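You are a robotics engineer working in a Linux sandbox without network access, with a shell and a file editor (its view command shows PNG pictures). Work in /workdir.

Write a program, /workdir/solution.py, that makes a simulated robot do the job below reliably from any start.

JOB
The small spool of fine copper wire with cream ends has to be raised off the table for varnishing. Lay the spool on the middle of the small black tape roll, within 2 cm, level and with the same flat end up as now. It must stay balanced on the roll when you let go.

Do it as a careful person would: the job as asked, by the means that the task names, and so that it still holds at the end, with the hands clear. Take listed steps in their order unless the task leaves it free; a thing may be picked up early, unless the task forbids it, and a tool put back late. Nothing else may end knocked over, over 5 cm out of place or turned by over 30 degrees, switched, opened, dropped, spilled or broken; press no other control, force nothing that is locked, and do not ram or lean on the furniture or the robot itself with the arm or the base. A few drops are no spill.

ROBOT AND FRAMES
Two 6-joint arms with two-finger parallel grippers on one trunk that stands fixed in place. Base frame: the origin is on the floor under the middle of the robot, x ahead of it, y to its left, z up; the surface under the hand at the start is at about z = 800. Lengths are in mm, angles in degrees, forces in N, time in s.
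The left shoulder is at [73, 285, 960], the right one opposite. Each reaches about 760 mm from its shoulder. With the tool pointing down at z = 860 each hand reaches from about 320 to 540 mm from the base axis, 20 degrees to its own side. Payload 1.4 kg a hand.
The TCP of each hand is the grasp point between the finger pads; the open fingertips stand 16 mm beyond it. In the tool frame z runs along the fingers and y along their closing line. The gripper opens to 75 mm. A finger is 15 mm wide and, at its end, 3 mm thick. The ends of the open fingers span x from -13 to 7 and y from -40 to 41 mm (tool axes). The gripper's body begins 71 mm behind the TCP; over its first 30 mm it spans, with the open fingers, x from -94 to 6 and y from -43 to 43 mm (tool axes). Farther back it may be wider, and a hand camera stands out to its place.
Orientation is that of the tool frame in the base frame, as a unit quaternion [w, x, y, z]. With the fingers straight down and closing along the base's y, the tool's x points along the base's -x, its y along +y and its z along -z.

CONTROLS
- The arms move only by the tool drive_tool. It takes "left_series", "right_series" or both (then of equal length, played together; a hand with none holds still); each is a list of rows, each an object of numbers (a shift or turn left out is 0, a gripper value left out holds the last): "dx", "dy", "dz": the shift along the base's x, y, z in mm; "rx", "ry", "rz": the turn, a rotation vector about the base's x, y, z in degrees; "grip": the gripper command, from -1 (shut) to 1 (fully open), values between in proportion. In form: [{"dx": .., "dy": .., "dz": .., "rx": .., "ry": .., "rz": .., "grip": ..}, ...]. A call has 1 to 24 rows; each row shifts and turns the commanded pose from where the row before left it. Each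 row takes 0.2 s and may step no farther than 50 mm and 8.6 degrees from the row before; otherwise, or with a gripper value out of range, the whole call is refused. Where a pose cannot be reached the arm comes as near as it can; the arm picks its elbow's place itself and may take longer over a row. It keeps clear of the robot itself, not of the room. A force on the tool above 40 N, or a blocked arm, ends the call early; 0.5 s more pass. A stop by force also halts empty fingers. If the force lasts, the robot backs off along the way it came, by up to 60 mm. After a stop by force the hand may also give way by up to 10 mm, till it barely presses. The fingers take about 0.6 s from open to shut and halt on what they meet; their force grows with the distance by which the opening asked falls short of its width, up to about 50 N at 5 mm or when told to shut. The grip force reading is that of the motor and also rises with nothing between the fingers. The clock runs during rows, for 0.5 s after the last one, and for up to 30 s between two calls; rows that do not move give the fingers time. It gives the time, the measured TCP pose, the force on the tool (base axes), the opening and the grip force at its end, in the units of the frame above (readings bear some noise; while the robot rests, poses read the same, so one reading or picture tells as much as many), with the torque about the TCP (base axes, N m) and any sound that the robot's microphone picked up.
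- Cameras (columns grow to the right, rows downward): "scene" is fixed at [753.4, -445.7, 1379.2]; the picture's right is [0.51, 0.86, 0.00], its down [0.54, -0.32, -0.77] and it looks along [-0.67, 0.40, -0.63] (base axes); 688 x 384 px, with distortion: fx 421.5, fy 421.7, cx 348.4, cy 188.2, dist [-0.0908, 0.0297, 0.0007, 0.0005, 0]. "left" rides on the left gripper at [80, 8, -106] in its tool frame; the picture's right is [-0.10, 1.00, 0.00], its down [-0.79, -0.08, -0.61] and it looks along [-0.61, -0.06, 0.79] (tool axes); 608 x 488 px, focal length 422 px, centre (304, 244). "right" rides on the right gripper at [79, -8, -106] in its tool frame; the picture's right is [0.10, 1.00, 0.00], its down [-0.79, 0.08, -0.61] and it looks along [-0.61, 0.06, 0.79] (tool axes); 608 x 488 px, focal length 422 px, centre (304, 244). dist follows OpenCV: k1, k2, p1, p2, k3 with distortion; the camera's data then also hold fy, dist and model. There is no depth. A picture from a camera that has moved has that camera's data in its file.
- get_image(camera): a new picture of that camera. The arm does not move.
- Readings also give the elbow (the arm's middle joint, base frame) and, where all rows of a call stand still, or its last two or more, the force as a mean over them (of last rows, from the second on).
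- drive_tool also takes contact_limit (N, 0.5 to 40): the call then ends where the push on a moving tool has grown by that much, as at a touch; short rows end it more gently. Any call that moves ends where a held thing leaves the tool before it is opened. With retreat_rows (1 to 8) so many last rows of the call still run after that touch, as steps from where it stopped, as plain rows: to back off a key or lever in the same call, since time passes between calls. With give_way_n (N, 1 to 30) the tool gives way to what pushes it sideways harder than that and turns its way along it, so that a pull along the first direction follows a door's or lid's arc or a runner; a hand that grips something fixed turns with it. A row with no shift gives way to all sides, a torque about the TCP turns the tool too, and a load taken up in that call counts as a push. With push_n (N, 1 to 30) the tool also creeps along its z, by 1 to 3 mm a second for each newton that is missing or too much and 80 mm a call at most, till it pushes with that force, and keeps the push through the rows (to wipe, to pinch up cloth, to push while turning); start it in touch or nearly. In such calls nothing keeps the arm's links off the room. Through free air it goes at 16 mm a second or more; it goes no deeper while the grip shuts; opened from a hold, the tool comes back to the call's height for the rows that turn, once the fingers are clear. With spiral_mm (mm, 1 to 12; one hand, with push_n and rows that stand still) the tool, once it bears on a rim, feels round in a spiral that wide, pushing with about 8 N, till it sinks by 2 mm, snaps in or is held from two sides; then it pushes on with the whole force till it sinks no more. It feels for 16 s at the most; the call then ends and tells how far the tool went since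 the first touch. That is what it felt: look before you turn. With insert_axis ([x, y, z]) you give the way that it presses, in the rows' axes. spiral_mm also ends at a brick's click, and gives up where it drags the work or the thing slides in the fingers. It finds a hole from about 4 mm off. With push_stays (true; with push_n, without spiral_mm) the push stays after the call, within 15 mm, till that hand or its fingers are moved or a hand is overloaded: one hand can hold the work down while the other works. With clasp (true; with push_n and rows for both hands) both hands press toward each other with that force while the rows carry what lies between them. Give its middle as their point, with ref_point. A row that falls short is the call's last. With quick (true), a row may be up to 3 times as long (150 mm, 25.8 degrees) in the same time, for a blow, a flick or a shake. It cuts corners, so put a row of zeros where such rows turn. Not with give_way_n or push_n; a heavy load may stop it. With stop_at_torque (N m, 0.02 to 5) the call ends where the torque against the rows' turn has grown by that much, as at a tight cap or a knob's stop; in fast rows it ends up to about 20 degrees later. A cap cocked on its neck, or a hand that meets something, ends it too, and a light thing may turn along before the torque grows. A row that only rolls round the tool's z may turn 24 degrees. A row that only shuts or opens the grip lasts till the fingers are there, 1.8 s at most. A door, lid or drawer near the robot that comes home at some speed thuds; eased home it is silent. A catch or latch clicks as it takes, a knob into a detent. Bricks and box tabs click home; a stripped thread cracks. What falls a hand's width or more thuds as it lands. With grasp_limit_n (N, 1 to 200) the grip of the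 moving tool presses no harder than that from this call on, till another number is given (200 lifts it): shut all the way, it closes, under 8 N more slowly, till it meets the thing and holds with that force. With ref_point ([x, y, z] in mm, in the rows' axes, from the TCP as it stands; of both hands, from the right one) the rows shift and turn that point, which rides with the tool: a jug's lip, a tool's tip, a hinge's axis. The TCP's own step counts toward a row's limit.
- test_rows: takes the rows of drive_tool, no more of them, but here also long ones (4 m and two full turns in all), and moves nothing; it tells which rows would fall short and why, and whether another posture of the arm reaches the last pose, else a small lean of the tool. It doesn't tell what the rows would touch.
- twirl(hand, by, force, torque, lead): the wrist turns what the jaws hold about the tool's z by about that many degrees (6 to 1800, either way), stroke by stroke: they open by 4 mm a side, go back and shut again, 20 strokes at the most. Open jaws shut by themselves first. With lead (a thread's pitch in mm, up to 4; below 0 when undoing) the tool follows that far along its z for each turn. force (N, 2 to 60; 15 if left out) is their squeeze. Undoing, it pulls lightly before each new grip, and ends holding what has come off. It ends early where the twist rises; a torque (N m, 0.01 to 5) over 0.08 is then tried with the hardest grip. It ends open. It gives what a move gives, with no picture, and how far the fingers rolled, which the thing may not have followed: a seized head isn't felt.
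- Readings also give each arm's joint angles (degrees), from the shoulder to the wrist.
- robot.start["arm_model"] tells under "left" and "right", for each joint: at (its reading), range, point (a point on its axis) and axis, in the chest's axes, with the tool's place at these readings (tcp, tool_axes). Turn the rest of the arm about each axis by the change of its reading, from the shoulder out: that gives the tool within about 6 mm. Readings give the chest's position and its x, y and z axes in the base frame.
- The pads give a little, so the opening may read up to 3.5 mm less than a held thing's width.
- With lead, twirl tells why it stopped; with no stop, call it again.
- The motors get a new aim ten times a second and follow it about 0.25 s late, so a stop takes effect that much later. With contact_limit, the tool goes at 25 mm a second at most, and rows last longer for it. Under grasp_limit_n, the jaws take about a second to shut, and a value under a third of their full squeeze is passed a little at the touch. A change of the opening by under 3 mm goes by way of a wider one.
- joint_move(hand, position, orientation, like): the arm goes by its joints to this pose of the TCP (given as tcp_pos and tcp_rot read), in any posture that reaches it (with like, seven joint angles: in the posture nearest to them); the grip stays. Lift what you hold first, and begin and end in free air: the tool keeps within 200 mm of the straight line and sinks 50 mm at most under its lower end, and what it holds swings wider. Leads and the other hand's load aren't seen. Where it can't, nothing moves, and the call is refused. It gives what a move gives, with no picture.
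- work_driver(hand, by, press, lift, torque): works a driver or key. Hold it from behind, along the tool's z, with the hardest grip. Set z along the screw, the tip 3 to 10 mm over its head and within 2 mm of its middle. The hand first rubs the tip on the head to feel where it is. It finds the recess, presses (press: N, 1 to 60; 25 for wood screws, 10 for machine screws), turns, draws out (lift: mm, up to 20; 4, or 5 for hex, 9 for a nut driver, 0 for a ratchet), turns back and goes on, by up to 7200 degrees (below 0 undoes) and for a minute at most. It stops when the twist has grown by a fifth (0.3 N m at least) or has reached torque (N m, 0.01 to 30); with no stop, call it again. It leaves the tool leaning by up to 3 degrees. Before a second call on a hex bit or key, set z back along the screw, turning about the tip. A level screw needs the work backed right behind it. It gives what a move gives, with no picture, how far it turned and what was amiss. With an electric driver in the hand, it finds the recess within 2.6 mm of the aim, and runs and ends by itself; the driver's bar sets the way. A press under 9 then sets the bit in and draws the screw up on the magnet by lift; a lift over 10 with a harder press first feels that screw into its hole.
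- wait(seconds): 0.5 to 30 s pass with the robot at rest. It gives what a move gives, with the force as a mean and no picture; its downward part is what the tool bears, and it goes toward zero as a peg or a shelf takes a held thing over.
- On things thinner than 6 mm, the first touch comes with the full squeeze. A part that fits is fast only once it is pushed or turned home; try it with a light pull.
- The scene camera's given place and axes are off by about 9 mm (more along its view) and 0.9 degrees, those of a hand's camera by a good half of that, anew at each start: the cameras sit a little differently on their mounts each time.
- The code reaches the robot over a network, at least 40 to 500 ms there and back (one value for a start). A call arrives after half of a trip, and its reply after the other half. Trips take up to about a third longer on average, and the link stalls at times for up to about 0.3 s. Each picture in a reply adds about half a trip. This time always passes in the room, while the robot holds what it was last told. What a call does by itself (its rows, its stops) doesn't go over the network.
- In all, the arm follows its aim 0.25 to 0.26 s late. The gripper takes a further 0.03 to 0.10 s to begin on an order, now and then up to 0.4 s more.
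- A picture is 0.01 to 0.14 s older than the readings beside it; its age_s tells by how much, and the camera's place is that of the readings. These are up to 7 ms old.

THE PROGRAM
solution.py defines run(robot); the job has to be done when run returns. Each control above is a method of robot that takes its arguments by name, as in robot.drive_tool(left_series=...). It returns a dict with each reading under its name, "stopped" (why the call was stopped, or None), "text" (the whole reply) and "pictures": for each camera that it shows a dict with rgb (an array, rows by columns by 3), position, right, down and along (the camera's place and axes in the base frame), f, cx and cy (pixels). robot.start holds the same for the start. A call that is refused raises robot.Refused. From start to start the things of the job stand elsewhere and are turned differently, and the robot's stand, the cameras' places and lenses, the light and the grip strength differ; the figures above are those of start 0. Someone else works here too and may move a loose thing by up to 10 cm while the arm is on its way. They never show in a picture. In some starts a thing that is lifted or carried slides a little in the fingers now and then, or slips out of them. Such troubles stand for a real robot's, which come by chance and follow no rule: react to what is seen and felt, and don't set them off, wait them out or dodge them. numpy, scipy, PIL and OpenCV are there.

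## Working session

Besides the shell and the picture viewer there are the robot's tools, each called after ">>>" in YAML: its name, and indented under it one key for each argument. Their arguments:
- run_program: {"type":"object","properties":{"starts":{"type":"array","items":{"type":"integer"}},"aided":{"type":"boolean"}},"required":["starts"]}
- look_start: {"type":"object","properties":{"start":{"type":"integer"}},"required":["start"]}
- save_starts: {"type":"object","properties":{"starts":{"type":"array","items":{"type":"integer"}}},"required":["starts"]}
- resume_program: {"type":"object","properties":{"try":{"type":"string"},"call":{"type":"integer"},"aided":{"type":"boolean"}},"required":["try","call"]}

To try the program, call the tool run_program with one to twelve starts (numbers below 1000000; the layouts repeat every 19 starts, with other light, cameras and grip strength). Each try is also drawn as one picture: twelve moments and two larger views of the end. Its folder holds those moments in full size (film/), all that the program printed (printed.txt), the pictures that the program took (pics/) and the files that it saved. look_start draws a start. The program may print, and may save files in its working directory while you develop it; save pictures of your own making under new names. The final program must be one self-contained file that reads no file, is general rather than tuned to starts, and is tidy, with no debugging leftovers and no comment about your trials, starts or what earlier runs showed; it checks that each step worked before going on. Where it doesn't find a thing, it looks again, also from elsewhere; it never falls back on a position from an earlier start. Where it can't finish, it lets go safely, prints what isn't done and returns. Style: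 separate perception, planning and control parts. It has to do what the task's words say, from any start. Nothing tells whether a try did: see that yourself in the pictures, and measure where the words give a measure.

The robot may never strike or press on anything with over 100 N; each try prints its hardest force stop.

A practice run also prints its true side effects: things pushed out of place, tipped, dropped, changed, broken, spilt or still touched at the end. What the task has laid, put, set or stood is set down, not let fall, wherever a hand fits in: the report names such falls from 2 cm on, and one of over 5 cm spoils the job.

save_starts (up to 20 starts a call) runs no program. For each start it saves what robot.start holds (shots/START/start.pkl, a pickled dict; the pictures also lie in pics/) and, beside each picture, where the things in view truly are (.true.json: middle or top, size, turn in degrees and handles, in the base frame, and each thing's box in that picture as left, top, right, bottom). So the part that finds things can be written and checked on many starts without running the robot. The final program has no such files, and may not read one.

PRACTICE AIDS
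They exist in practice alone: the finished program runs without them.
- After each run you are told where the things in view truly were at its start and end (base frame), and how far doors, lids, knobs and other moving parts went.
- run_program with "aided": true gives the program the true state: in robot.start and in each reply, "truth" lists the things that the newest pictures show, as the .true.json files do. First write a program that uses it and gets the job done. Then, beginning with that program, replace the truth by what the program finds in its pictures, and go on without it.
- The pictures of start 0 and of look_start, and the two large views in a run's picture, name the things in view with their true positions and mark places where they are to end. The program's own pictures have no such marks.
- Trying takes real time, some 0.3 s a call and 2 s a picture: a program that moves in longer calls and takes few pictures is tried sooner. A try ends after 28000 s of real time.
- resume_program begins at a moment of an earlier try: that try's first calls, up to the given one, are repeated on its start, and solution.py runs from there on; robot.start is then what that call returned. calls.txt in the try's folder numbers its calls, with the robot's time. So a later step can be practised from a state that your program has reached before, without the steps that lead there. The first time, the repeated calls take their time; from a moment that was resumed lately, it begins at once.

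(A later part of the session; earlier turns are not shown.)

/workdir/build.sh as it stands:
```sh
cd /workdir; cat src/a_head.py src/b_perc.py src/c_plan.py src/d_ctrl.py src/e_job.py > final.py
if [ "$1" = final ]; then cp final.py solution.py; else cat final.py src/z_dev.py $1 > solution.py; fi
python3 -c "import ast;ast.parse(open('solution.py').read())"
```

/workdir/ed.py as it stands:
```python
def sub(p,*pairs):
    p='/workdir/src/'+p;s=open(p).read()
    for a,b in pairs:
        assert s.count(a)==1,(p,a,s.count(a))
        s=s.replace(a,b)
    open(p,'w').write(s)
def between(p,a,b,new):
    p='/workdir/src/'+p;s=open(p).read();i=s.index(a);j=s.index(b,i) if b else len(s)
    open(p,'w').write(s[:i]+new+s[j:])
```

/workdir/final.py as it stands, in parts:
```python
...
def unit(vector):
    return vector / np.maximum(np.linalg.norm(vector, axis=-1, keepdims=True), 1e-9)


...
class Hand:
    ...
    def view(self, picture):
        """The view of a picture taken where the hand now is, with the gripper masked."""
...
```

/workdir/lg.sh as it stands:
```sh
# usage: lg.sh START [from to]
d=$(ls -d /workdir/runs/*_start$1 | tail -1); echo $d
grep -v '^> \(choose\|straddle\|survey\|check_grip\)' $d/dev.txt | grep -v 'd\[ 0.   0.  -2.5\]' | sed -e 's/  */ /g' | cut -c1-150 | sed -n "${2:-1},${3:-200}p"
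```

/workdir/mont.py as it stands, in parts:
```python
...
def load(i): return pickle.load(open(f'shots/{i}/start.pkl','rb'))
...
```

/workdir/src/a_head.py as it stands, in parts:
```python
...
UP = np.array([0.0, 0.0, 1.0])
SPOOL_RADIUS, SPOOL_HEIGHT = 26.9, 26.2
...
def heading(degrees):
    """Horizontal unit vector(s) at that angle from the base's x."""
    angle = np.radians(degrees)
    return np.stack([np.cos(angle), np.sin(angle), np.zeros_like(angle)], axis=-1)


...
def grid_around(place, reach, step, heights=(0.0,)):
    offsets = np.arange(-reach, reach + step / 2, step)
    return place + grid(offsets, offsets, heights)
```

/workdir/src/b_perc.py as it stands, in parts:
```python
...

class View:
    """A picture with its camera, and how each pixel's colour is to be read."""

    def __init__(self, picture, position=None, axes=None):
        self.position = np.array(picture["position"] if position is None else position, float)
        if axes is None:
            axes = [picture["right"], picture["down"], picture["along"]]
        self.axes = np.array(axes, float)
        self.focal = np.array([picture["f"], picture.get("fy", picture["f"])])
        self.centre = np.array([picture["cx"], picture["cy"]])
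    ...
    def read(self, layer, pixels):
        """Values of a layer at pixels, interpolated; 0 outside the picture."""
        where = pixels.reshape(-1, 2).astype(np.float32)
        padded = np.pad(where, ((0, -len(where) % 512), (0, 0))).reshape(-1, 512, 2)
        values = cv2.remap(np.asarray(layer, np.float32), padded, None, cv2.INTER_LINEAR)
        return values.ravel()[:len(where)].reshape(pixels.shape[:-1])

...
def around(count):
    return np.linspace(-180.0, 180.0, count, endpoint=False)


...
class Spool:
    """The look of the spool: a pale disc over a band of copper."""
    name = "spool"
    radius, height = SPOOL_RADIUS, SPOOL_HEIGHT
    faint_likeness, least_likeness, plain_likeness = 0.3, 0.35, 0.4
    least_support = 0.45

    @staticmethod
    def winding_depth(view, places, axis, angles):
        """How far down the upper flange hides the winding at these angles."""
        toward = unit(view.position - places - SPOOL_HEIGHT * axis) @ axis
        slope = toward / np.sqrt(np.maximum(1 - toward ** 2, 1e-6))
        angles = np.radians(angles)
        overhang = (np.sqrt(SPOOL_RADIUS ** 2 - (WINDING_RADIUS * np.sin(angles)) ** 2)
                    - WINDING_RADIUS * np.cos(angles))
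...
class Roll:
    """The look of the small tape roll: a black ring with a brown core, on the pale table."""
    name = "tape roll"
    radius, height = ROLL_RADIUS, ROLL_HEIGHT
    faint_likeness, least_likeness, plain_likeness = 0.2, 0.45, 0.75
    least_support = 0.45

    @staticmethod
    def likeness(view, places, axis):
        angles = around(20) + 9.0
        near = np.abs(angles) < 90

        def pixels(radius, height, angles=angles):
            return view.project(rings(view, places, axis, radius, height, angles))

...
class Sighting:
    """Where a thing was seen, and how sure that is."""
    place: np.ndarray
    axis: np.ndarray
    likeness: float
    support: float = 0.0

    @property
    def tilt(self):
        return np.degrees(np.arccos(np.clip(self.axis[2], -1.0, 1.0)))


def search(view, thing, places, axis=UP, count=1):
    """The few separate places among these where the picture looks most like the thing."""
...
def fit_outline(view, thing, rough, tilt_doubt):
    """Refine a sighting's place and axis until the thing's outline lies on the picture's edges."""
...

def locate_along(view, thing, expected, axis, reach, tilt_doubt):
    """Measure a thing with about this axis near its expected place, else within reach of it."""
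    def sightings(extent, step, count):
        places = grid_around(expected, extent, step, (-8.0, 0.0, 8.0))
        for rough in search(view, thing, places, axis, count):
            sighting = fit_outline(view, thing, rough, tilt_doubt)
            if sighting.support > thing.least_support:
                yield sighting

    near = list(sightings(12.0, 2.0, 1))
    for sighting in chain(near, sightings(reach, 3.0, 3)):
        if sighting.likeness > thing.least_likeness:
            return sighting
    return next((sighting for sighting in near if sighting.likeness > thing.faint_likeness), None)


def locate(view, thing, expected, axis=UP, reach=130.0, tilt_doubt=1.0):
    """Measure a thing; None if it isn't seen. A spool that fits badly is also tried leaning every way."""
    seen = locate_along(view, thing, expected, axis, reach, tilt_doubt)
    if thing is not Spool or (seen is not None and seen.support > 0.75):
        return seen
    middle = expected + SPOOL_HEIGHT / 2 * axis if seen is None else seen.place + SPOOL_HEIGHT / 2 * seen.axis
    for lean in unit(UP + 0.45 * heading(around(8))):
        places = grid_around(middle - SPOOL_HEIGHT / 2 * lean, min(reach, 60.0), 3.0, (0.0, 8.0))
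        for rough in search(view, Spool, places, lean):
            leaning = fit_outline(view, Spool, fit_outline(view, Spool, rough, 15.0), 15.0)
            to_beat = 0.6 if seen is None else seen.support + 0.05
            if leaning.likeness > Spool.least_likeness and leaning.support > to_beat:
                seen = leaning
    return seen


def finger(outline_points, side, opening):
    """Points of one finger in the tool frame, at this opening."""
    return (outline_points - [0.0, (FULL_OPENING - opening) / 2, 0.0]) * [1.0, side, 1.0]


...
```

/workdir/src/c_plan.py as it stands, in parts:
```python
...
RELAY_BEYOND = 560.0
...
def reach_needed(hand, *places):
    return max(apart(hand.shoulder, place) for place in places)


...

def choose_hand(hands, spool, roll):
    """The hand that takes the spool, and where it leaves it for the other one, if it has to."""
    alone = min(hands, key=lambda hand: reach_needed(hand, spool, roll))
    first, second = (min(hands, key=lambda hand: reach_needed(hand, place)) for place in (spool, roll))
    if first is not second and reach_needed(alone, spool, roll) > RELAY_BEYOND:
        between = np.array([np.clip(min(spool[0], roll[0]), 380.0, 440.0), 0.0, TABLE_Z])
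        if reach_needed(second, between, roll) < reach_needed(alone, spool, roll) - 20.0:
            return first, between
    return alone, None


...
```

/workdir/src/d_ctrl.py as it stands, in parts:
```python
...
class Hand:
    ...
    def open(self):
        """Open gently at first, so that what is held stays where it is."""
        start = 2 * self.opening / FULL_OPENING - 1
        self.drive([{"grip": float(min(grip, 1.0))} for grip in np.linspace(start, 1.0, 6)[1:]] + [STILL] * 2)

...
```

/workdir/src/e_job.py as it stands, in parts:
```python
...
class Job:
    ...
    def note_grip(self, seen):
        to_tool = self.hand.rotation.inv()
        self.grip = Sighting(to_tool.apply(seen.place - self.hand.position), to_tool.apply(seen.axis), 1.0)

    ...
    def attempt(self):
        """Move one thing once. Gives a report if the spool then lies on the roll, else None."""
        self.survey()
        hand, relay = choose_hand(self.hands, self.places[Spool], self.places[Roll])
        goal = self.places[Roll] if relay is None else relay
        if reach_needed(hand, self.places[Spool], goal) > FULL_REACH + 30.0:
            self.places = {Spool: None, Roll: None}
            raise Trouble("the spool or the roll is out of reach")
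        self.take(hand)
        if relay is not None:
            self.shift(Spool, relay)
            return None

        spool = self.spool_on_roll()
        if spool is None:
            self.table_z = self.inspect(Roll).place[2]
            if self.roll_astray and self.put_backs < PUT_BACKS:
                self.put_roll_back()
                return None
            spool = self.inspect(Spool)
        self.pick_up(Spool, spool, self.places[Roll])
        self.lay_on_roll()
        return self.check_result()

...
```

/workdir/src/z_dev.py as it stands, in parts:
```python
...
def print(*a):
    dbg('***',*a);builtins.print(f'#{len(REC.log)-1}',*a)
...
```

>>> run_program:
  starts: [14,15,18,16]
  aided: true

```text
start 14: the program ran to its end; ended at 185 s after 160 calls; force stops 0; side effects: none; picture: runs/013_start14/film.png
truly, at the start (base frame, mm): copper crossover coil middle [396.0, 153.0, 813.0], turned -80.0 degrees; small black tape roll middle [375.0, 15.0, 807.0], turned -40.0 degrees; blue tape roll middle [391.0, -200.0, 818.0], turned -90.0 degrees; maple glue block middle [620.0, 0.0, 816.0], turned 0.0 degrees; front parallel clamp handle middle [313.0, 627.0, 844.0], turned to 0.0 degrees (shut -2880.0, open 2880.0); bamboo glue block middle [660.0, -75.0, 816.0], turned -62.0 degrees; sanding block middle [645.0, -200.0, 815.0], turned -114.0 degrees
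truly, at the end (base frame, mm): copper crossover coil middle [375.0, 3.0, 828.0], turned -93.0 degrees; small black tape roll middle [372.0, 6.0, 807.0], turned -27.0 degrees; blue tape roll middle [391.0, -200.0, 818.0], turned -90.0 degrees; maple glue block middle [620.0, 0.0, 816.0], turned 0.0 degrees; bamboo glue block middle [660.0, -75.0, 816.0], turned -62.0 degrees; sanding block middle [645.0, -200.0, 815.0], turned -114.0 degrees; green trigger clamp jaw middle [732.0, 193.0, 814.0], slid to 120.0 (shut 0.0, open 150.0); glue dish middle [780.0, 0.0, 817.0], turned -90.0 degrees; short walnut brace middle [650.0, -320.0, 815.0], turned -74.0 degrees
truly, parts that move: front parallel clamp handle turns from -2880 (shut) to 2880 (open) degrees: 0 at the start, 0 to 0 on the way, 0 at the end; green trigger clamp release button slides from 0 (shut) to 5 (open) mm: -0 at the start, -0 to -0 on the way, -0 at the end; green trigger clamp jaw slides from 0 (shut) to 150 (open) mm: 120 at the start, 120 to 120 on the way, 120 at the end; green trigger clamp trigger turns from 0 (shut) to 22 (open) degrees: -0 at the start, -0 to -0 on the way, -0 at the end
#34 TEST drop 123 22  S[361.0, 31.0, 813.0] t0 R[458.0, -92.0, 807.0]
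#34 Trouble: test.
#160 Done: the spool lies on the tape roll, 4.6 mm off the roll's middle and tilted by 0.5 degrees.

start 15: the program ran to its end; ended at 211 s after 135 calls; force stops 0; side effects: none; picture: runs/013_start15/film.png
truly, at the start (base frame, mm): copper crossover coil middle [429.0, 97.0, 813.0], turned 89.0 degrees; small black tape roll middle [498.0, 139.0, 807.0], turned -161.0 degrees; blue tape roll middle [450.0, -66.0, 818.0], turned -90.0 degrees; maple glue block middle [620.0, 50.0, 816.0], turned 0.0 degrees; sanding block middle [645.0, -150.0, 815.0], turned -114.0 degrees; bamboo glue block middle [660.0, -25.0, 816.0], turned -62.0 degrees
truly, at the end (base frame, mm): copper crossover coil middle [484.0, 127.0, 828.0], turned 55.0 degrees; small black tape roll middle [482.0, 130.0, 807.0], turned -165.0 degrees; maple glue block middle [620.0, 50.0, 816.0], turned 0.0 degrees; blue tape roll middle [450.0, -66.0, 818.0], turned -90.0 degrees; bamboo glue block middle [660.0, -25.0, 816.0], turned -62.0 degrees; green trigger clamp jaw middle [732.0, 243.0, 814.0], slid to 120.0 (shut 0.0, open 150.0); glue dish middle [780.0, 50.0, 817.0], turned -90.0 degrees; sanding block middle [645.0, -150.0, 815.0], turned -114.0 degrees; green trigger clamp middle [685.0, 290.0, 817.0], turned -90.0 degrees; sponge middle [625.0, 478.0, 816.0]; pencil middle [850.0, 250.0, 804.0], turned -87.0 degrees; paint brush middle [885.0, 80.0, 806.0], turned -85.0 degrees; bamboo panel middle [795.0, -135.0, 809.0], turned -90.0 degrees
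truly, parts that move: green trigger clamp jaw slides from 0 (shut) to 150 (open) mm: 120 at the start, 120 to 120 on the way, 120 at the end; green trigger clamp release button slides from 0 (shut) to 5 (open) mm: -0 at the start, -0 to -0 on the way, -0 at the end; green trigger clamp trigger turns from 0 (shut) to 22 (open) degrees: -0 at the start, -0 to -0 on the way, -0 at the end
#26 TEST drop 26 21  S[519.0, 145.0, 821.0] t20 R[483.0, 130.0, 807.0]
#26 Trouble: test.
#43 Trouble: the spool has been moved.
#68 Trouble: the spool doesn't sit well in the fingers.
#135 Done: the spool lies on the tape roll, 3.5 mm off the roll's middle and tilted by 0.6 degrees.

start 18: the program ran to its end; ended at 158 s after 118 calls; force stops 0; side effects: none; picture: runs/013_start18/film.png
truly, at the start (base frame, mm): copper crossover coil middle [442.0, 155.0, 813.0], turned -138.0 degrees; small black tape roll middle [410.0, 15.0, 807.0], turned 73.0 degrees; blue tape roll middle [432.0, -200.0, 818.0], turned -90.0 degrees; maple glue block middle [570.0, 0.0, 816.0], turned 0.0 degrees; sponge middle [575.0, 428.0, 816.0]; green trigger clamp middle [635.0, 240.0, 817.0], turned -90.0 degrees; green trigger clamp jaw middle [682.0, 193.0, 814.0], slid to 120.0 (shut 0.0, open 150.0); bamboo glue block middle [610.0, -75.0, 816.0], turned -62.0 degrees; green trigger clamp release button middle [687.0, 131.0, 814.0], slid to -0.0 (shut 0.0, open 5.0); sanding block middle [595.0, -200.0, 815.0], turned -114.0 degrees; green trigger clamp trigger middle [734.0, 151.0, 813.0], turned to -0.0 degrees (shut 0.0, open 22.0); front parallel clamp handle middle [263.0, 627.0, 844.0], turned to 0.0 degrees (shut -2880.0, open 2880.0)
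truly, at the end (base frame, mm): copper crossover coil middle [431.0, 15.0, 828.0], turned 160.0 degrees; small black tape roll middle [427.0, 17.0, 807.0], turned 79.0 degrees; maple glue block middle [570.0, 0.0, 816.0], turned 0.0 degrees; bamboo glue block middle [610.0, -75.0, 816.0], turned -62.0 degrees; blue tape roll middle [432.0, -200.0, 818.0], turned -90.0 degrees; sanding block middle [595.0, -200.0, 815.0], turned -114.0 degrees; green trigger clamp jaw middle [682.0, 193.0, 814.0], slid to 120.0 (shut 0.0, open 150.0); glue dish middle [730.0, 0.0, 817.0], turned -90.0 degrees; short walnut brace middle [600.0, -320.0, 815.0], turned -74.0 degrees; bamboo panel middle [745.0, -185.0, 809.0], turned -90.0 degrees; paint brush middle [835.0, 30.0, 806.0], turned -85.0 degrees; sponge middle [575.0, 428.0, 816.0]
truly, parts that move: green trigger clamp jaw slides from 0 (shut) to 150 (open) mm: 120 at the start, 120 to 120 on the way, 120 at the end; green trigger clamp release button slides from 0 (shut) to 5 (open) mm: -0 at the start, -0 to -0 on the way, -0 at the end; green trigger clamp trigger turns from 0 (shut) to 22 (open) degrees: -0 at the start, -0 to -0 on the way, -0 at the end; front parallel clamp handle turns from -2880 (shut) to 2880 (open) degrees: 0 at the start, 0 to 0 on the way, 0 at the end
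#9 Trouble: the spool has been moved.
#38 TEST drop -178 25  S[392.0, 15.0, 822.0] t22 R[427.0, 17.0, 807.0]
#38 Trouble: test.
#59 Trouble: the spool doesn't sit well in the fingers.
#118 Done: the spool lies on the tape roll, 4.0 mm off the roll's middle and tilted by 0.3 degrees.

start 16: the program ran to its end; ended at 152 s after 132 calls; force stops 0; side effects: none; picture: runs/013_start16/film.png
truly, at the start (base frame, mm): copper crossover coil middle [415.0, 145.0, 813.0], turned 160.0 degrees; small black tape roll middle [483.0, -12.0, 807.0], turned 160.0 degrees; blue tape roll middle [470.0, -200.0, 818.0], turned -90.0 degrees; maple glue block middle [570.0, 0.0, 816.0], turned 0.0 degrees; bamboo glue block middle [610.0, -75.0, 816.0], turned -62.0 degrees; sanding block middle [595.0, -200.0, 815.0], turned -114.0 degrees; sponge middle [575.0, 428.0, 816.0]; green trigger clamp middle [635.0, 240.0, 817.0], turned -90.0 degrees
truly, at the end (base frame, mm): copper crossover coil middle [490.0, -4.0, 828.0], turned 99.0 degrees; small black tape roll middle [492.0, -6.0, 807.0], turned 158.0 degrees; maple glue block middle [581.0, 1.0, 816.0], turned 5.0 degrees; bamboo glue block middle [610.0, -75.0, 816.0], turned -62.0 degrees; blue tape roll middle [470.0, -200.0, 818.0], turned -90.0 degrees; sanding block middle [595.0, -200.0, 815.0], turned -114.0 degrees; glue dish middle [730.0, 0.0, 817.0], turned -90.0 degrees; green trigger clamp release button middle [687.0, 131.0, 814.0], slid to -0.0 (shut 0.0, open 5.0); green trigger clamp jaw middle [682.0, 193.0, 814.0], slid to 120.0 (shut 0.0, open 150.0); green trigger clamp trigger middle [734.0, 151.0, 813.0], turned to -0.0 degrees (shut 0.0, open 22.0); bamboo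 panel middle [745.0, -185.0, 809.0], turned -90.0 degrees; short walnut brace middle [600.0, -320.0, 815.0], turned -74.0 degrees; paint brush middle [835.0, 30.0, 806.0], turned -85.0 degrees; green trigger clamp middle [635.0, 240.0, 817.0], turned -90.0 degrees; pencil middle [800.0, 200.0, 804.0], turned -87.0 degrees; sponge middle [575.0, 428.0, 816.0]
truly, parts that move: green trigger clamp release button slides from 0 (shut) to 5 (open) mm: -0 at the start, -0 to -0 on the way, -0 at the end; green trigger clamp jaw slides from 0 (shut) to 150 (open) mm: 120 at the start, 120 to 120 on the way, 120 at the end; green trigger clamp trigger turns from 0 (shut) to 22 (open) degrees: -0 at the start, -0 to -0 on the way, -0 at the end
#28 TEST drop -36 22  S[506.0, -37.0, 822.0] t23 R[482.0, -10.0, 808.0]
#28 Trouble: test.
#60 Trouble: the spool doesn't sit well in the fingers.
#92 Trouble: the spool has been moved.
#132 Done: the spool lies on the tape roll, 1.8 mm off the roll's middle and tilted by 1.1 degrees.
```

```bash
cd /workdir && sh lg.sh 16 28 200; python3 - <<'EOF'
import pickle
log,LOC=pickle.load(open('runs/013_start16/log.pkl','rb'))
p=None
for i,(n,k,x) in enumerate(log):
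    for t in x.get('truth',[]):
        if 'maple' in t['name'] and t['centre']!=p:
            p=t['centre'];print(i,n,t)
EOF
```

```text
/workdir/runs/013_start16
#23 t29.1 l d[ 35.5 -82.2 -7. ] -> [485.5, -26, 856.5] F[-6.7, 6.4, -1.8] w52.9 S[489, -11, 841] t1 R[483, -12, 807] 
> line_up
 #24 spool: [485.7 -26. 837.3] axis [-0.1 -0.2] like 0.87 sup 0.94
 #24 tape roll: [480.3 -29.1 807.9] axis [0.1 0.2] like 0.97 sup 0.95
#25 t30.6 l d[-5.3 -3.1 0. ] -> [480.9, -31.1, 854.3] F[2.3, -0.9, -1.1] w52.9 S[485, -15, 838] t1 R[483, -12, 807] 
 #26 spool: [480.9 -30.9 835.2] axis [ 0. -0.3] like 0.89 sup 0.93
 #26 tape roll: [480.2 -29. 808.2] axis [0.3 0.2] like 0.96 sup 0.97
#27 t32.3 l d[ 17.7 -12.8 0. ] -> [497.7, -42.3, 855.4] F[-12.2, 9.1, -1.7] w52.9 S[501, -27, 840] t1 R[483, -12, 807] 
#28 t34.5 l d[0. 0. 0.] -> [500.5, -45.6, 859.7] F[-1.89, 1.63, -0.58] w74.8 S[506, -37, 822] t23 R[482, -10, 808] 
*** TEST drop -36 22 S[506, -37, 822] t23 R[482, -10, 808]
*** Trouble: test.
> clear_hand
#30 t37.7 l d[ 0. 0. 70.4] -> [503.6, -48, 937] F[-5.2, 5, 0.1] w74.8 S[506, -37, 822] t23 R[482, -10, 808] 
 {'spool': array([500.8, -45.6, 808.2]), 'tape roll': array([480.2, -29. , 808.2])}
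#31 t41.9 l d[-283.6 288. 43. ] -> [219.7, 239.8, 973.9] F[3.3, -3.1, 1.9] w74.8 S[506, -37, 822] t23 R[482, -10, 808] 
#32 t44.9 r d[221. 161.8 -50.9] -> [439.9, -80.8, 931.9] F[-4.1, -2.1, -0.4] w75.0 S[506, -37, 822] t23 R[482, -10, 808] 
 #33 spool: [507.9 -34.3 803.9] axis [ 8.2 -20.8] like 1.00 sup 0.94
> pick_up
 test: right hand would fall short: row 1 (row 1: the arm can't take that pose from this posture; short by 7.0 mm and 4.0 degrees; no clear posture re
 yaw off 30 pitch 20
#37 t48.0 r d[ 60.6 17.2 -58.9] -> [501.8, -60.8, 874.7] F[-7.8, -3.4, 0.1] w75.0 S[506, -37, 822] t23 R[482, -10, 808] 
 #38 spool: [505.1 -33.3 807.8] axis [ 9. -21.6] like 0.95 sup 0.82
#39 t50.0 r d[ 1.1 6.4 -25.3] -> [506.4, -55.9, 852.4] F[-0.9, -0.5, 2.2] w75.0 S[506, -37, 822] t23 R[482, -10, 808] 
 #40 spool: [504.4 -31. 808.5] axis [ 9.3 -21.2] like 0.96 sup 0.85
#41 t51.3 r d[-4. 4. -2.3] -> [499.6, -52.5, 846.7] F[-10.2, -5.7, -0.3] w75.0 S[506, -37, 822] t23 R[482, -10, 808] 
 #42 spool: [504.5 -31.3 808.3] axis [ 9.4 -21.1] like 0.97 sup 0.88
#43 t52.5 r d[3. 0.3 3.2] -> [502.5, -51, 849.6] F[-5.2, -2.1, -0.5] w75.0 S[506, -37, 822] t23 R[482, -10, 808] 
 #44 spool: [504.4 -31.2 808.6] axis [ 9.4 -21.1] like 0.98 sup 0.87
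#45 t54.5 r d[ 4.3 6.7 -23.8] -> [504.8, -46, 830.8] F[-6.4, -3, 1.7] w75.0 S[506, -37, 822] t23 R[483, -10, 807] 
 #46 spool: [505.2 -31.2 808.4] axis [ 9.2 -20.7] like 1.00 sup 0.89
#47 t55.7 r d[ 2.7 1.9 -5.1] -> [508.2, -43.1, 831.2] F[2.2, -0.2, 2.4] w75.0 S[507, -36, 822] t22 R[486, -7, 807] 
 #48 spool: [505.8 -30.6 808.2] axis [ 8.5 -20.4] like 1.00 sup 0.88
#49 t57.0 r d[-0.4 -0.2 -5.5] -> [508.3, -42.9, 830.7] F[-4, -2.9, 5.9] w75.0 S[507, -36, 822] t22 R[486, -7, 808] 
 #50 spool: [505.8 -30.7 807.9] axis [ 8.4 -20.3] like 1.00 sup 0.87
#51 t58.2 r d[-0.5 -0.5 -5.4] -> [508.5, -42.7, 830.6] F[-5.1, -3.9, 6.2] w75.0 S[507, -36, 822] t22 R[486, -7, 808] 
 #52 spool: [506.1 -30.9 807.7] axis [ 8.2 -20.2] like 1.00 sup 0.88
#53 t61.0 r d[0. 0. 0.] -> [507.4, -38.9, 830.1] F[-1.15, -1.39, 7.14] w58.3 S[508, -36, 822] t22 R[491, -6, 808] 
 #54 spool: [506.6 -32. 807.9] axis [ 9.2 -20. ] like 0.89 sup 0.89
#55 t62.8 r d[ 0. 0. 31.4] -> [503.7, -43.6, 835.4] F[-6.5, -4.5, -2.3] w58.3 S[504, -42, 826] t21 R[491, -6, 807] 
#56 t64.2 r d[ 0. 0. 25.9] -> [502.4, -44.8, 853.6] F[-3, -1.3, -3.5] w58.3 S[502, -43, 844] t21 R[491, -6, 807] 
#57 t65.0 r d[0. 0. 7.7] -> [502, -44.9, 859.7] F[-0.6, -0.1, -3.5] w58.3 S[502, -43, 850] t21 R[491, -6, 807] 
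 grip [ 2.6 3.9 22.8] [ -6.8 -17.4 -54.2] mount [-0.3 -1.3 -2.7] lean [0. 0. 0.]
> lay_on_roll
> carry
 yaw off 0 pitch 20
 way [[500, -39, 29], [480, -29, 29]]
 #60 spool: [500.5 -38.7 836.8] axis [ 11.4 -18.1] like 0.95 sup 0.87
*** Trouble: the spool doesn't sit well in the fingers.
> clear_hand
> set_down
> carry
 yaw off 0 pitch 20
 way [[500, -39, 29], [520, -111, 29]]
 #64 spool: [500.5 -38.5 836.9] axis [ 11.4 -18.2] like 0.92 sup 0.89
#65 t70.4 r d[ 16. -65.6 -7.1] -> [520.4, -105.9, 861.5] F[-3.9, -1.6, -1.4] w58.3 S[518, -105, 852] t7 R[491, -6, 807] 
 #66 spool: [ 522.6 -104.6 838.3] axis [-2.1 -7.3] like 0.94 sup 0.92
#67 t72.4 r d[ -1.8 -6.1 -26.3] -> [520.5, -110.8, 838.7] F[3.3, 2.9, -0.3] w58.3 S[518, -110, 830] t7 R[491, -6, 807] 
> let_go
#76 t84.0 r d[0. 0. 0.] -> [522.3, -115.1, 825.8] F[-0.47, -0.32, 2.36] w74.6 S[517, -113, 813] t0 R[491, -6, 807] 
#77 t86.1 r d[-14.3 6.6 47.4] -> [506.5, -110.9, 856.2] F[-6.1, -3.6, -1.8] w74.6 S[517, -113, 813] t0 R[491, -6, 807] 
#78 t87.7 r d[ 0. 0. 73.8] -> [509.6, -109.7, 943] F[0.5, -0.8, 0.9] w74.6 S[517, -113, 813] t0 R[491, -6, 807] 
 {'spool': array([ 522.1, -110.2, 800.5]), 'tape roll': array([480.2, -29. , 808.2])}
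#79 t89.3 r d[-84. 45.4 -13. ] -> [422.8, -66, 919.1] F[3.5, 1.3, -1.4] w74.6 S[517, -113, 813] t0 R[491, -6, 807] 
 #80 tape roll: [497.4 -7.8 796.9] axis [ 1.8 -0.2] like 1.00 sup 1.00
#81 t91.3 r d[ 39.1 -68.9 10.9] -> [460.8, -130.8, 930.6] F[5.8, 2.8, -0.2] w74.6 S[517, -113, 813] t0 R[491, -6, 807] 
 #82 spool: [ 523.4 -117.2 796.1] axis [-0.4 -0.5] like 0.94 sup 0.93
> pick_up
 yaw off 20 pitch 21
#85 t93.7 r d[ 44.1 -3. -64.3] -> [505.3, -131.9, 874.5] F[-1.9, -0.1, 0.9] w74.6 S[517, -113, 813] t0 R[491, -6, 807] 
 #86 spool: [ 519.9 -114.5 796.6] axis [1.1 0.2] like 0.94 sup 0.90
#87 t96.2 r d[ 6.4 9.1 -33.8] -> [511.8, -124.9, 841.4] F[-3.3, -1.9, 0.3] w74.6 S[517, -113, 813] t0 R[491, -6, 807] 
 #88 spool: [ 515.8 -115.7 805.8] axis [-1.2 -2.6] like 0.88 sup 0.57
#89 t100.6 r d[-6.5 -1. 7.7] -> [506.9, -124.7, 840.8] F[8.5, 3.6, -0.7] w74.6 S[517, -113, 813] t0 R[491, -6, 807] 
 #90 spool: [ 512.9 -117.9 805.7] axis [ 3.1 -2. ] like 0.86 sup 0.54
#91 t105.1 r d[-1.9 -3.1 8.8] -> [502.7, -129, 849.7] F[-6.1, -0.4, -2] w74.6 S[517, -113, 813] t0 R[491, -6, 807] 
 #92 spool: [ 522.6 -118.6 797.7] axis [-1.5 5.1] like 0.84 sup 0.86
*** Trouble: the spool has been moved.
> clear_hand
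#94 t111.9 r d[ 0. 0. 79.7] -> [504.5, -129.2, 927] F[3, 1.2, -1.8] w74.6 S[517, -113, 813] t0 R[491, -6, 807] 
 {'spool': array([ 521.2, -114. , 798.3]), 'tape roll': array([501.2, -8.2, 799.1])}
#95 t113.5 r d[-59.7 83.6 3. ] -> [445.8, -44.7, 931.8] F[4.4, 2.5, 0.5] w74.6 S[517, -113, 813] t0 R[491, -6, 807] 
 #96 tape roll: [499.1 -8.8 798.8] axis [ 0.3 -0.1] like 1.00 sup 1.00
#97 t115.6 r d[ 15.1 -93.6 -1.8] -> [461.3, -137, 932.4] F[1.7, 0.9, -1.3] w74.6 S[517, -113, 813] t0 R[491, -6, 807] 
 #98 spool: [ 526.9 -117.9 797.5] axis [-1.8 -0.2] like 0.97 sup 0.92
> pick_up
 yaw off 20 pitch 20
#101 t118.1 r d[ 43.9 3.2 -66.1] -> [502, -135.2, 872.8] F[-8.2, -2.2, -0.6] w74.6 S[517, -113, 813] t0 R[491, -6, 807] 
 #102 spool: [ 520.4 -114.4 796.3] axis [ 1.2 -0. ] like 0.95 sup 0.92
#103 t119.4 r d[ 2.7 5.5 -5.1] -> [507.8, -130.6, 868.8] F[-10.1, -2.6, -0.9] w74.6 S[517, -113, 813] t0 R[491, -6, 807] 
 #104 spool: [ 520.9 -113.8 797.1] axis [0.1 0.2] like 0.95 sup 0.91
#105 t121.6 r d[ 3.5 8.5 -27.8] -> [511.6, -122.5, 843.1] F[-2.2, -1.4, 0] w74.6 S[517, -113, 813] t0 R[491, -6, 807] 
 #106 spool: [ 519.9 -111.6 797.5] axis [-0.1 0.1] like 0.84 sup 0.85
#107 t123.7 r d[ 5.3 8.4 -26.2] -> [514.4, -114.3, 816.3] F[-6.4, -3.3, 1] w74.6 S[517, -113, 813] t0 R[491, -6, 807] 
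 #108 spool: [ 519.4 -111.7 798.5] axis [-0.1 0.4] like 0.89 sup 0.82
#109 t126.9 r d[0. 0. 0.] -> [516.6, -112.9, 816.5] F[-4.23, -1.82, 0.58] w52.9 S[517, -112, 813] t0 R[491, -6, 807] 
 #110 spool: [ 518.7 -110.8 798.9] axis [ 0.3 -0.1] like 0.84 sup 0.90
#111 t128.7 r d[ 0. 0. 29.3] -> [509.5, -116, 826.6] F[4.1, 1.4, -3.6] w52.9 S[509, -115, 822] t3 R[491, -6, 807] 
#112 t129.9 r d[ 0. 0. 20.5] -> [510.5, -115.8, 844.2] F[-0.7, -0.5, -3.8] w52.9 S[510, -115, 840] t3 R[491, -6, 807] 
 grip [ 3.3 0.1 17.5] [-20.1 -0. -53.7] mount [-0.3 -1.3 -2.7] lean [-0.9 -2. -0.1]
> lay_on_roll
> carry
 yaw off 0 pitch 20
 way [[512, -114, 29], [486, -22, 29], [500, -9, 29]]
 #115 spool: [ 511.3 -114.3 826.9] axis [2.9 0.7] like 0.85 sup 0.94
 top [-5.3 0.2 -7.4]
#116 t132.8 r d[-26.3 92.5 1.1] -> [486, -23.4, 858.3] F[-1.4, -1.3, -0.9] w52.9 S[486, -22, 854] t1 R[491, -6, 807] 
 #117 spool: [488.4 -21.3 840.1] axis [-0.9 -0.7] like 1.00 sup 0.99
 top [-5.4 -0.1 -6.3]
#118 t134.4 r d[ 11.5 12.8 -12. ] -> [499.3, -10.6, 846.4] F[-11.5, -8.1, -3.3] w52.9 S[498, -9, 842] t1 R[491, -6, 807] 
> line_up
 #119 spool: [501.2 -8.9 828.8] axis [0. 0.4] like 0.88 sup 0.99
 #119 tape roll: [494.6 -5.1 799.5] axis [ 0. -0.2] like 0.99 sup 0.97
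#120 t136.0 r d[-6.6 3.7 -0. ] -> [490.3, -7.1, 837.1] F[6.3, 4.2, -1.9] w52.9 S[489, -6, 832] t2 R[491, -6, 807] 
 #121 spool: [491.8 -6. 819.3] axis [0.8 0.9] like 0.87 sup 0.97
 #121 tape roll: [494.2 -6.1 801. ] axis [-0. -0.1] like 0.34 sup 0.78
 #126 spool: [493.1 -3.9 815.7] axis [0. 0.3] like 0.86 sup 0.97
> let_go
#127 t144.9 r d[0. 0. 0.] -> [494.3, -3.6, 833.7] F[5.64, 3.47, 0.07] w74.9 S[490, -4, 828] t0 R[492, -6, 807] 
#128 t147.0 r d[-15.2 -9.6 46.7] -> [481.1, -13.1, 880.2] F[9.1, 5.4, 0] w74.9 S[490, -4, 828] t0 R[492, -6, 807] 
> check_result
 #130 spool: [494.5 -4.3 814.5] axis [-0.4 -1.1] like 0.88 sup 0.86
> clear_hand
#132 t151.7 r d[ 0. 0. 49.3] -> [479.2, -14.7, 930.5] F[-0.5, -0.6, -1.8] w74.9 S[490, -4, 828] t0 R[492, -6, 807] 
*** Done: the spool lies on the tape roll, 1.8 mm off the roll's middle and tilted by 1.1 degrees.
0 start {'name': 'maple glue block', 'centre': [570.0, 0.0, 816.0], 'size': [100.0, 50.0, 32.0], 'yaw': 0.0, 'tilt': 0, 'foot_top_z': [800.0, 832.0]}
27 drive_tool {'name': 'maple glue block', 'centre': [576.0, -1.0, 816.0], 'size': [100.0, 50.0, 32.0], 'yaw': 4.0, 'tilt': 0, 'foot_top_z': [800.0, 832.0]}
28 drive_tool {'name': 'maple glue block', 'centre': [579.0, 0.0, 816.0], 'size': [100.0, 50.0, 32.0], 'yaw': 4.0, 'tilt': 0, 'foot_top_z': [800.0, 832.0]}
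47 drive_tool {'name': 'maple glue block', 'centre': [580.0, 0.0, 816.0], 'size': [100.0, 50.0, 32.0], 'yaw': 4.0, 'tilt': 0, 'foot_top_z': [800.0, 832.0]}
53 drive_tool {'name': 'maple glue block', 'centre': [581.0, 1.0, 816.0], 'size': [100.0, 50.0, 32.0], 'yaw': 5.0, 'tilt': 0, 'foot_top_z': [800.0, 832.0]}
```

View /workdir/runs/013_start16/film.png

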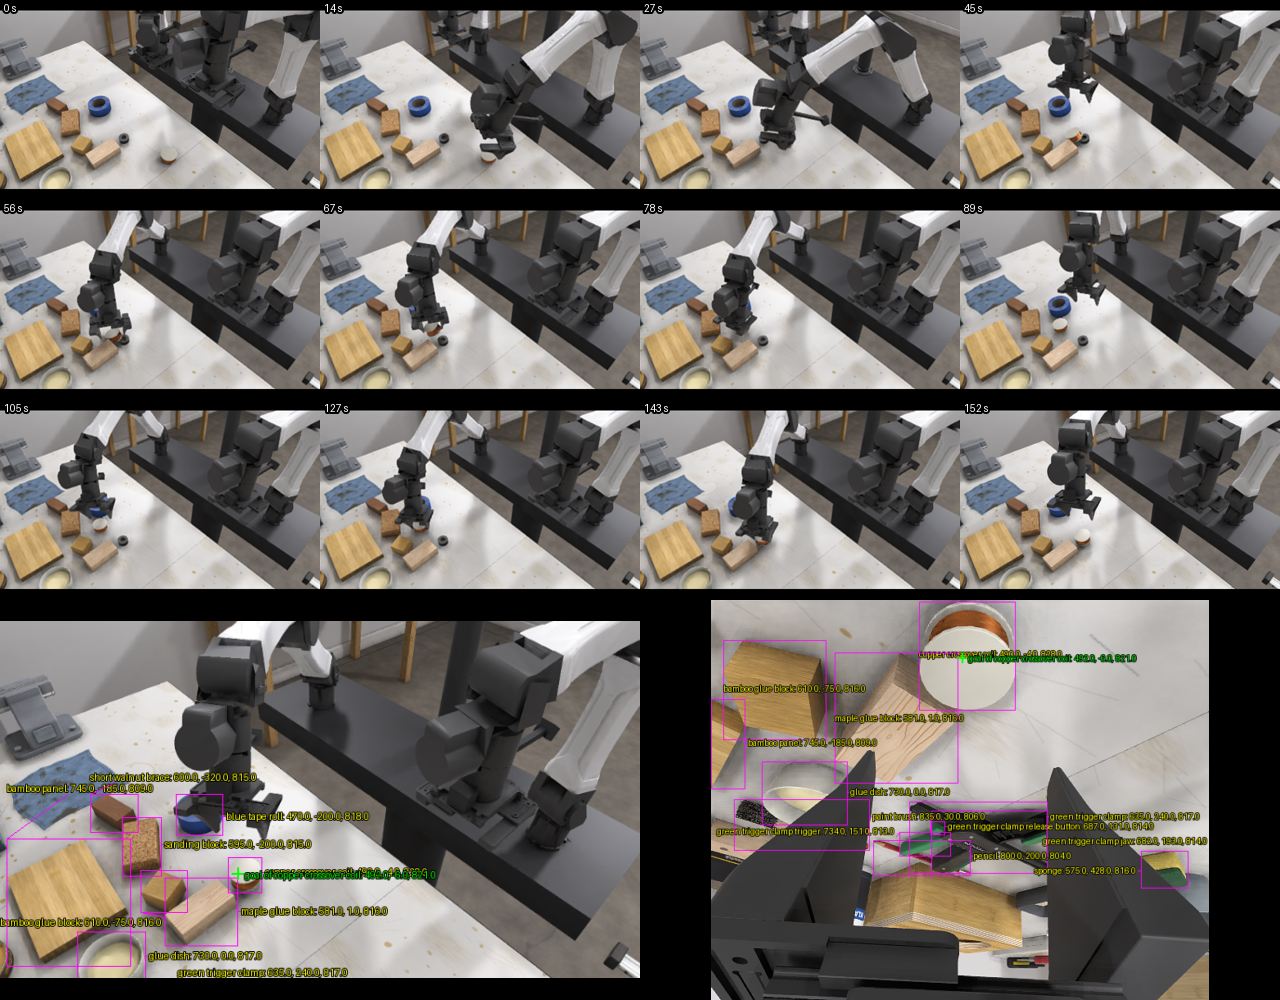

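```bash
cd /workdir && cat show.py refit.py; python3 show.py runs/013_start16 86,88,90,106 
```

```text
import sys,pickle,numpy as np,cv2
exec(open('/workdir/final.py').read())
def getview(L,rec):
    k,name,pos,axes,clear=rec[:5]
    pic=list(L[k][2]['pictures'].values())[0];v=View(pic,pos,axes)
    v.clear=np.unpackbits(clear)[:v.clear.size].reshape(v.clear.shape).astype(np.float32);return v,pic
TH={'spool':Spool,'tape roll':Roll}
if __name__=='__main__':
    d=sys.argv[1];ks=list(map(int,sys.argv[2].split(',')));crop=len(sys.argv)>3
    L,LOC=pickle.load(open(f'runs/{d}/log.pkl','rb'));ims=[]
    for k in ks:
        z=2 if crop else 1
        im=cv2.resize(list(L[k][2]['pictures'].values())[0]['rgb'],None,fx=z,fy=z,interpolation=cv2.INTER_CUBIC)
        for rec in LOC:
            if rec[0]!=k or rec[-1] is None: continue
            v,pic=getview(L,rec);p,a=rec[-1][:2];P=outline(v,TH[rec[1]].edges(v,p,a),p,a)
            for u in P[v.read(v.clear,P)>.5][::2]: cv2.circle(im,tuple(np.round((u+.5)*z-.5).astype(int).tolist()),1,(0,255,0) if rec[1]=='spool' else (255,0,0),-1)
        im=im[20:680,340:880].copy() if crop else cv2.resize(im,(456,366),interpolation=cv2.INTER_AREA)
        cv2.putText(im,str(k),(5,20),0,.7,(255,0,0),2);ims.append(im)
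    n=3
    while len(ims)%n and len(ims)>n: ims.append(ims[0]*0)
    cv2.imwrite('/tmp/a.png',np.vstack([np.hstack(ims[i:i+n]) for i in range(0,len(ims),n)])[...,::-1])
import sys,pickle
exec(open('/workdir/show.py').read().split("if __name__")[0])
np.set_printoptions(precision=1,suppress=True)
L,LOC=pickle.load(open(f'runs/{sys.argv[1]}/log.pkl','rb'))
for r in LOC:
    if len(sys.argv)>2 and str(r[0]) not in sys.argv[2].split(','): continue
    v,_=getview(L,r);s=locate(v,TH[r[1]],*r[5:9])
    print(r[0],r[1],r[-1] and r[-1][0],'->',s and f'{s.place} {np.degrees(s.axis[:2])} like {s.likeness:.2f} sup {s.support:.2f}')Traceback (most recent call last):
  File "/workdir/show.py", line 10, in <module>
    L,LOC=pickle.load(open(f'runs/{d}/log.pkl','rb'));ims=[]
                      ~~~~^^^^^^^^^^^^^^^^^^^^^^^^^^
FileNotFoundError: [Errno 2] No such file or directory: 'runs/runs/013_start16/log.pkl'
```

```bash
cd /workdir && python3 show.py 013_start16 88,90,106 c
```

```text
(no output)
```

View /tmp/a.png

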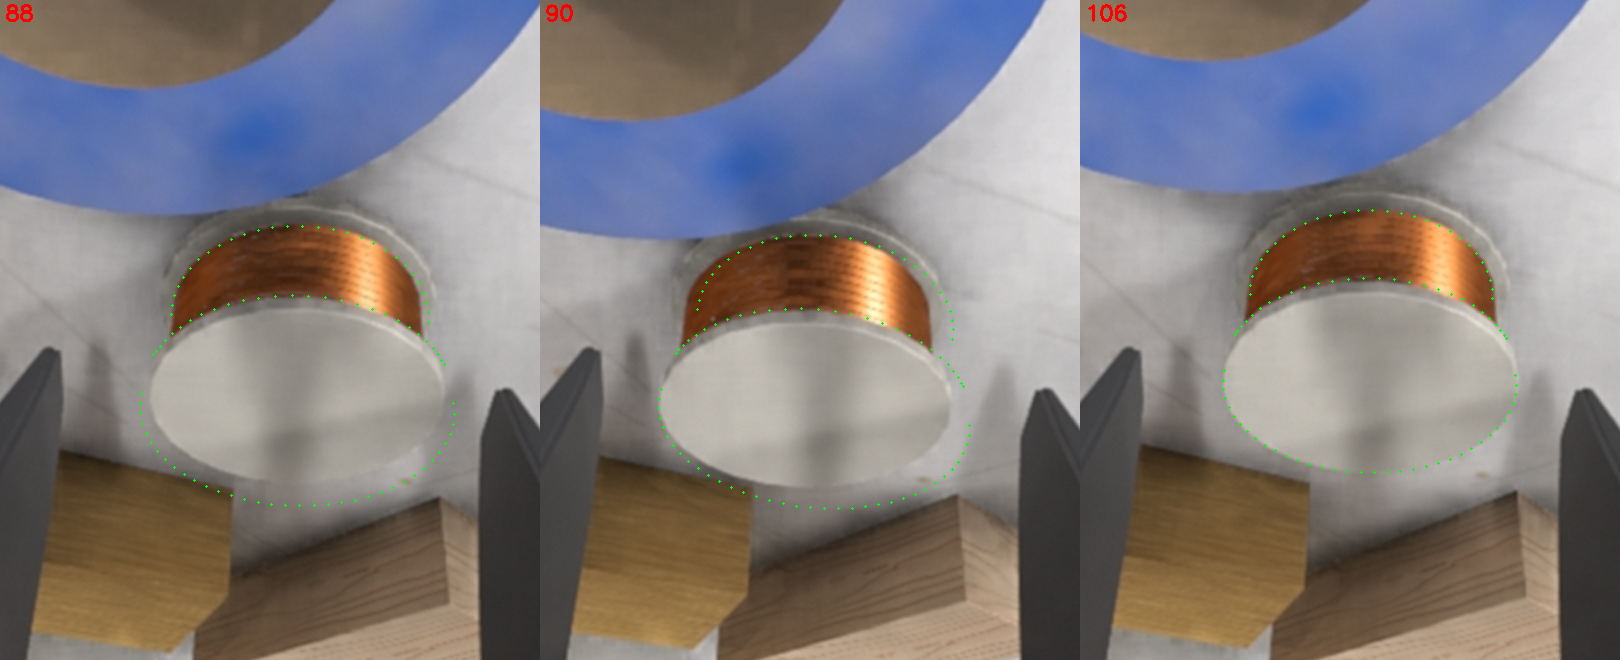

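```bash
cd /workdir && cp final.py /tmp/old_final.py && cat > p2.py <<'EOF'
from ed import *
sub('b_perc.py',
('''def locate_along(''','''def best_fit(view, thing, rough, tilt_doubt):
    """A rough sighting tells distance poorly, so a bad fit is tried again from farther and nearer."""
    ray = unit(rough.place + thing.height / 2 * rough.axis - view.position)
    fits = []
    for depth in (0.0, 11.0, -11.0, 22.0):
        start = Sighting(rough.place + depth * ray, rough.axis, rough.likeness)
        fits.append(fit_outline(view, thing, start, tilt_doubt))
        if fits[-1].support > GOOD_SUPPORT:
            break
    return max(fits, key=lambda fit: fit.support)


def locate_along('''),
("            sighting = fit_outline(view, thing, rough, tilt_doubt)\n            if sighting.support > thing.least_support:","            sighting = best_fit(view, thing, rough, tilt_doubt)\n            if sighting.support > LEAST_SUPPORT:"),
("seen.support > 0.75):","seen.support > GOOD_SUPPORT):"),
("0.3, 0.35, 0.4\n    least_support = 0.45\n","0.3, 0.35, 0.4\n"),
("0.2, 0.45, 0.75\n    least_support = 0.45\n","0.2, 0.45, 0.75\n"),
('''class View:
''','''LEAST_SUPPORT, GOOD_SUPPORT = 0.45, 0.75  # shares of an outline that lie on a picture's edges


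class View:
'''))
EOF
python3 p2.py && sh build.sh && cat > reg.py <<'EOF'
import sys,pickle,glob,numpy as np,time
from multiprocessing import Pool
np.set_printoptions(precision=1,suppress=True)
import types
def load(p,n):
    m=types.ModuleType(n);sys.modules[n]=m;exec(open(p).read(),m.__dict__);return m
A=load('/tmp/old_final.py','A');B=load('/workdir/final.py','B')
def one(d):
    out=[];n=0;T=[0,0]
    try: L,LOC=pickle.load(open(d+'/log.pkl','rb'))
    except Exception as e: return [],0,T
    seen=set()
    for r in LOC:
        if len(r)!=10 or (r[0],r[1]) in seen: continue
        seen.add((r[0],r[1]))
        k,name,pos,axes,clear=r[:5];pic=list(L[k][2]['pictures'].values())[0];res=[]
        for i,M in enumerate((A,B)):
            v=M.View(pic,pos,axes);v.clear=np.unpackbits(clear)[:v.clear.size].reshape(v.clear.shape).astype(np.float32)
            t=time.process_time();res.append(M.locate(v,M.Spool if name=='spool' else M.Roll,*r[5:9]));T[i]+=time.process_time()-t
        a,b=res;n+=1
        f=lambda s: s and f'{s.place} {np.degrees(s.axis[:2])} l{s.likeness:.2f} s{s.support:.2f}'
        if (a is None)!=(b is None) or (a and np.linalg.norm(a.place-b.place)>2): out.append(f'{d[5:]} {k} {name} exp{r[5]} | {f(a)} -> {f(b)}')
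        elif b and b.support<.62: out.append(f'  low {d[5:]} {k} {name} exp{r[5]} {f(b)}')
    return out,n,T
if __name__=='__main__':
    ds=[d for d in sorted(glob.glob('runs/*')) if int(d[5:8])>=int(sys.argv[1])]
    N=0;T=np.zeros(2)
    with Pool(8) as p:
        for o,n,t in p.map(one,ds):
            N+=n;T+=t
            for l in o: print(l)
    print(N,T)
EOF
nproc; OMP_NUM_THREADS=1 OPENBLAS_NUM_THREADS=1 python3 reg.py 8
```

```text
2
009_start12 77 tape roll exp[533.9 -85.5 800.3] | [535.9 -83.4 797.2] [ 0.1 -0.1] l0.56 s0.70 -> [550.1 -77.4 777.8] [ 0. -0.] l0.57 s0.76
009_start2 34 tape roll exp[426.8 -59.3 803. ] | [ 292.2 -156.1  798.3] [ 0.3 -0.1] l0.71 s0.49 -> [ 291.9 -147.9  804.2] [ 0.3 -0.1] l0.57 s0.50
010_start6 3 tape roll exp[233.  17. 800.] | [236.6  48.3 809. ] [ 0.5 -2.2] l1.00 s0.98 -> [236.2  45.8 810.5] [-1.1 -3.3] l1.00 s0.77
010_start8 84 tape roll exp[324.1  77.4 794. ] | [319.9  79.9 811.9] [0.  0.1] l0.60 s0.54 -> [318.8  79.9 800.5] [ 0.1 -0.3] l0.43 s0.66
  low 010_start8 102 tape roll exp[317.1  79.  801.7] [318.6  78.9 799.5] [0.1 0. ] l0.33 s0.61
013_start15 43 spool exp[519.3 142.6 809.1] | None -> [519.1 142.2 809.1] [15.9 10. ] l0.87 s0.84
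013_start16 88 spool exp[ 521.4 -114.2  797. ] | [ 515.8 -115.7  805.8] [-1.2 -2.6] l0.88 s0.57 -> [ 520.1 -111.7  797.6] [0.1 0.5] l0.83 s0.86
013_start16 90 spool exp[ 515.1 -117.3  805.4] | [ 512.9 -117.9  805.7] [ 3.1 -2. ] l0.86 s0.54 -> [ 520.1 -115.7  797.4] [1.3 2.8] l0.85 s0.85
732 [243.  270.9]
```

```bash
cd /workdir && cat > p3.py <<'EOF'
from ed import *
between('b_perc.py','def best_fit(','def locate_along(','')
sub('b_perc.py',("best_fit(view, thing, rough, tilt_doubt)","fit_outline(view, thing, rough, tilt_doubt)"))
between('b_perc.py','def locate(view','def finger(','''def spool_guesses(view, place, axis, reach):
    """Other rough sightings for a spool that was thought to lie so: farther, nearer, leaning every way."""
    middle = place + SPOOL_HEIGHT / 2 * axis
    for depth in (11.0, 0.0, -11.0):
        yield Sighting(place + depth * unit(middle - view.position), axis)
    for lean in unit(UP + 0.45 * heading(around(8))):
        places = grid_around(middle - SPOOL_HEIGHT / 2 * lean, min(reach, 60.0), 3.0, (0.0, 8.0))
        yield from search(view, Spool, places, lean)


def locate(view, thing, expected, axis=UP, reach=130.0, tilt_doubt=1.0):
    """Measure a thing; None if it isn't seen. Where a spool fits badly, other guesses are tried."""
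    seen = locate_along(view, thing, expected, axis, reach, tilt_doubt)
    if thing is not Spool or (seen is not None and seen.support > GOOD_SUPPORT):
        return seen
    last = seen or Sighting(expected, axis)
    for rough in spool_guesses(view, last.place, last.axis, reach):
        other = fit_outline(view, Spool, fit_outline(view, Spool, rough, 15.0), 15.0)
        if other.likeness > Spool.least_likeness and other.support > (seen.support + 0.05 if seen else 0.6):
            seen = other
            if seen.support > GOOD_SUPPORT + 0.05:
                break
    return seen


''')
sub('b_perc.py',("    likeness: float\n    support","    likeness: float = 0.0\n    support"))
sub('e_job.py',("to_tool.apply(seen.axis), 1.0)","to_tool.apply(seen.axis))"))
sub('c_plan.py',('''def choose_hand(hands, spool, roll):
    """The hand that takes the spool, and where it leaves it for the other one, if it has to."""
''','''def choose_hand(hands, working, spool, roll):
    """The hand that takes the spool, and where it leaves it for the other one, if it has to."""
    if working is not None and reach_needed(working, spool, roll) < RELAY_BEYOND:
        return working, None
'''))
sub('e_job.py',("choose_hand(self.hands, self.places","choose_hand(self.hands, self.hand, self.places"))
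EOF
python3 p3.py && sh build.sh && OMP_NUM_THREADS=1 OPENBLAS_NUM_THREADS=1 python3 reg.py 8
```

```text
  low 009_start2 34 tape roll exp[426.8 -59.3 803. ] [ 292.2 -156.1  798.3] [ 0.3 -0.1] l0.71 s0.49
  low 010_start8 84 tape roll exp[324.1  77.4 794. ] [319.9  79.9 811.9] [0.  0.1] l0.60 s0.54
  low 010_start8 102 tape roll exp[317.1  79.  801.7] [318.6  78.9 799.5] [0.1 0. ] l0.33 s0.61
013_start15 43 spool exp[519.3 142.6 809.1] | None -> [519.  142.2 809.1] [15.9 10. ] l0.87 s0.84
  low 013_start16 88 spool exp[ 521.4 -114.2  797. ] [ 515.8 -115.7  805.8] [-1.2 -2.6] l0.88 s0.57
013_start16 90 spool exp[ 515.1 -117.3  805.4] | [ 512.9 -117.9  805.7] [ 3.1 -2. ] l0.86 s0.54 -> [ 520.1 -115.7  797.4] [1.3 2.9] l0.85 s0.85
732 [164.8 159.9]
```

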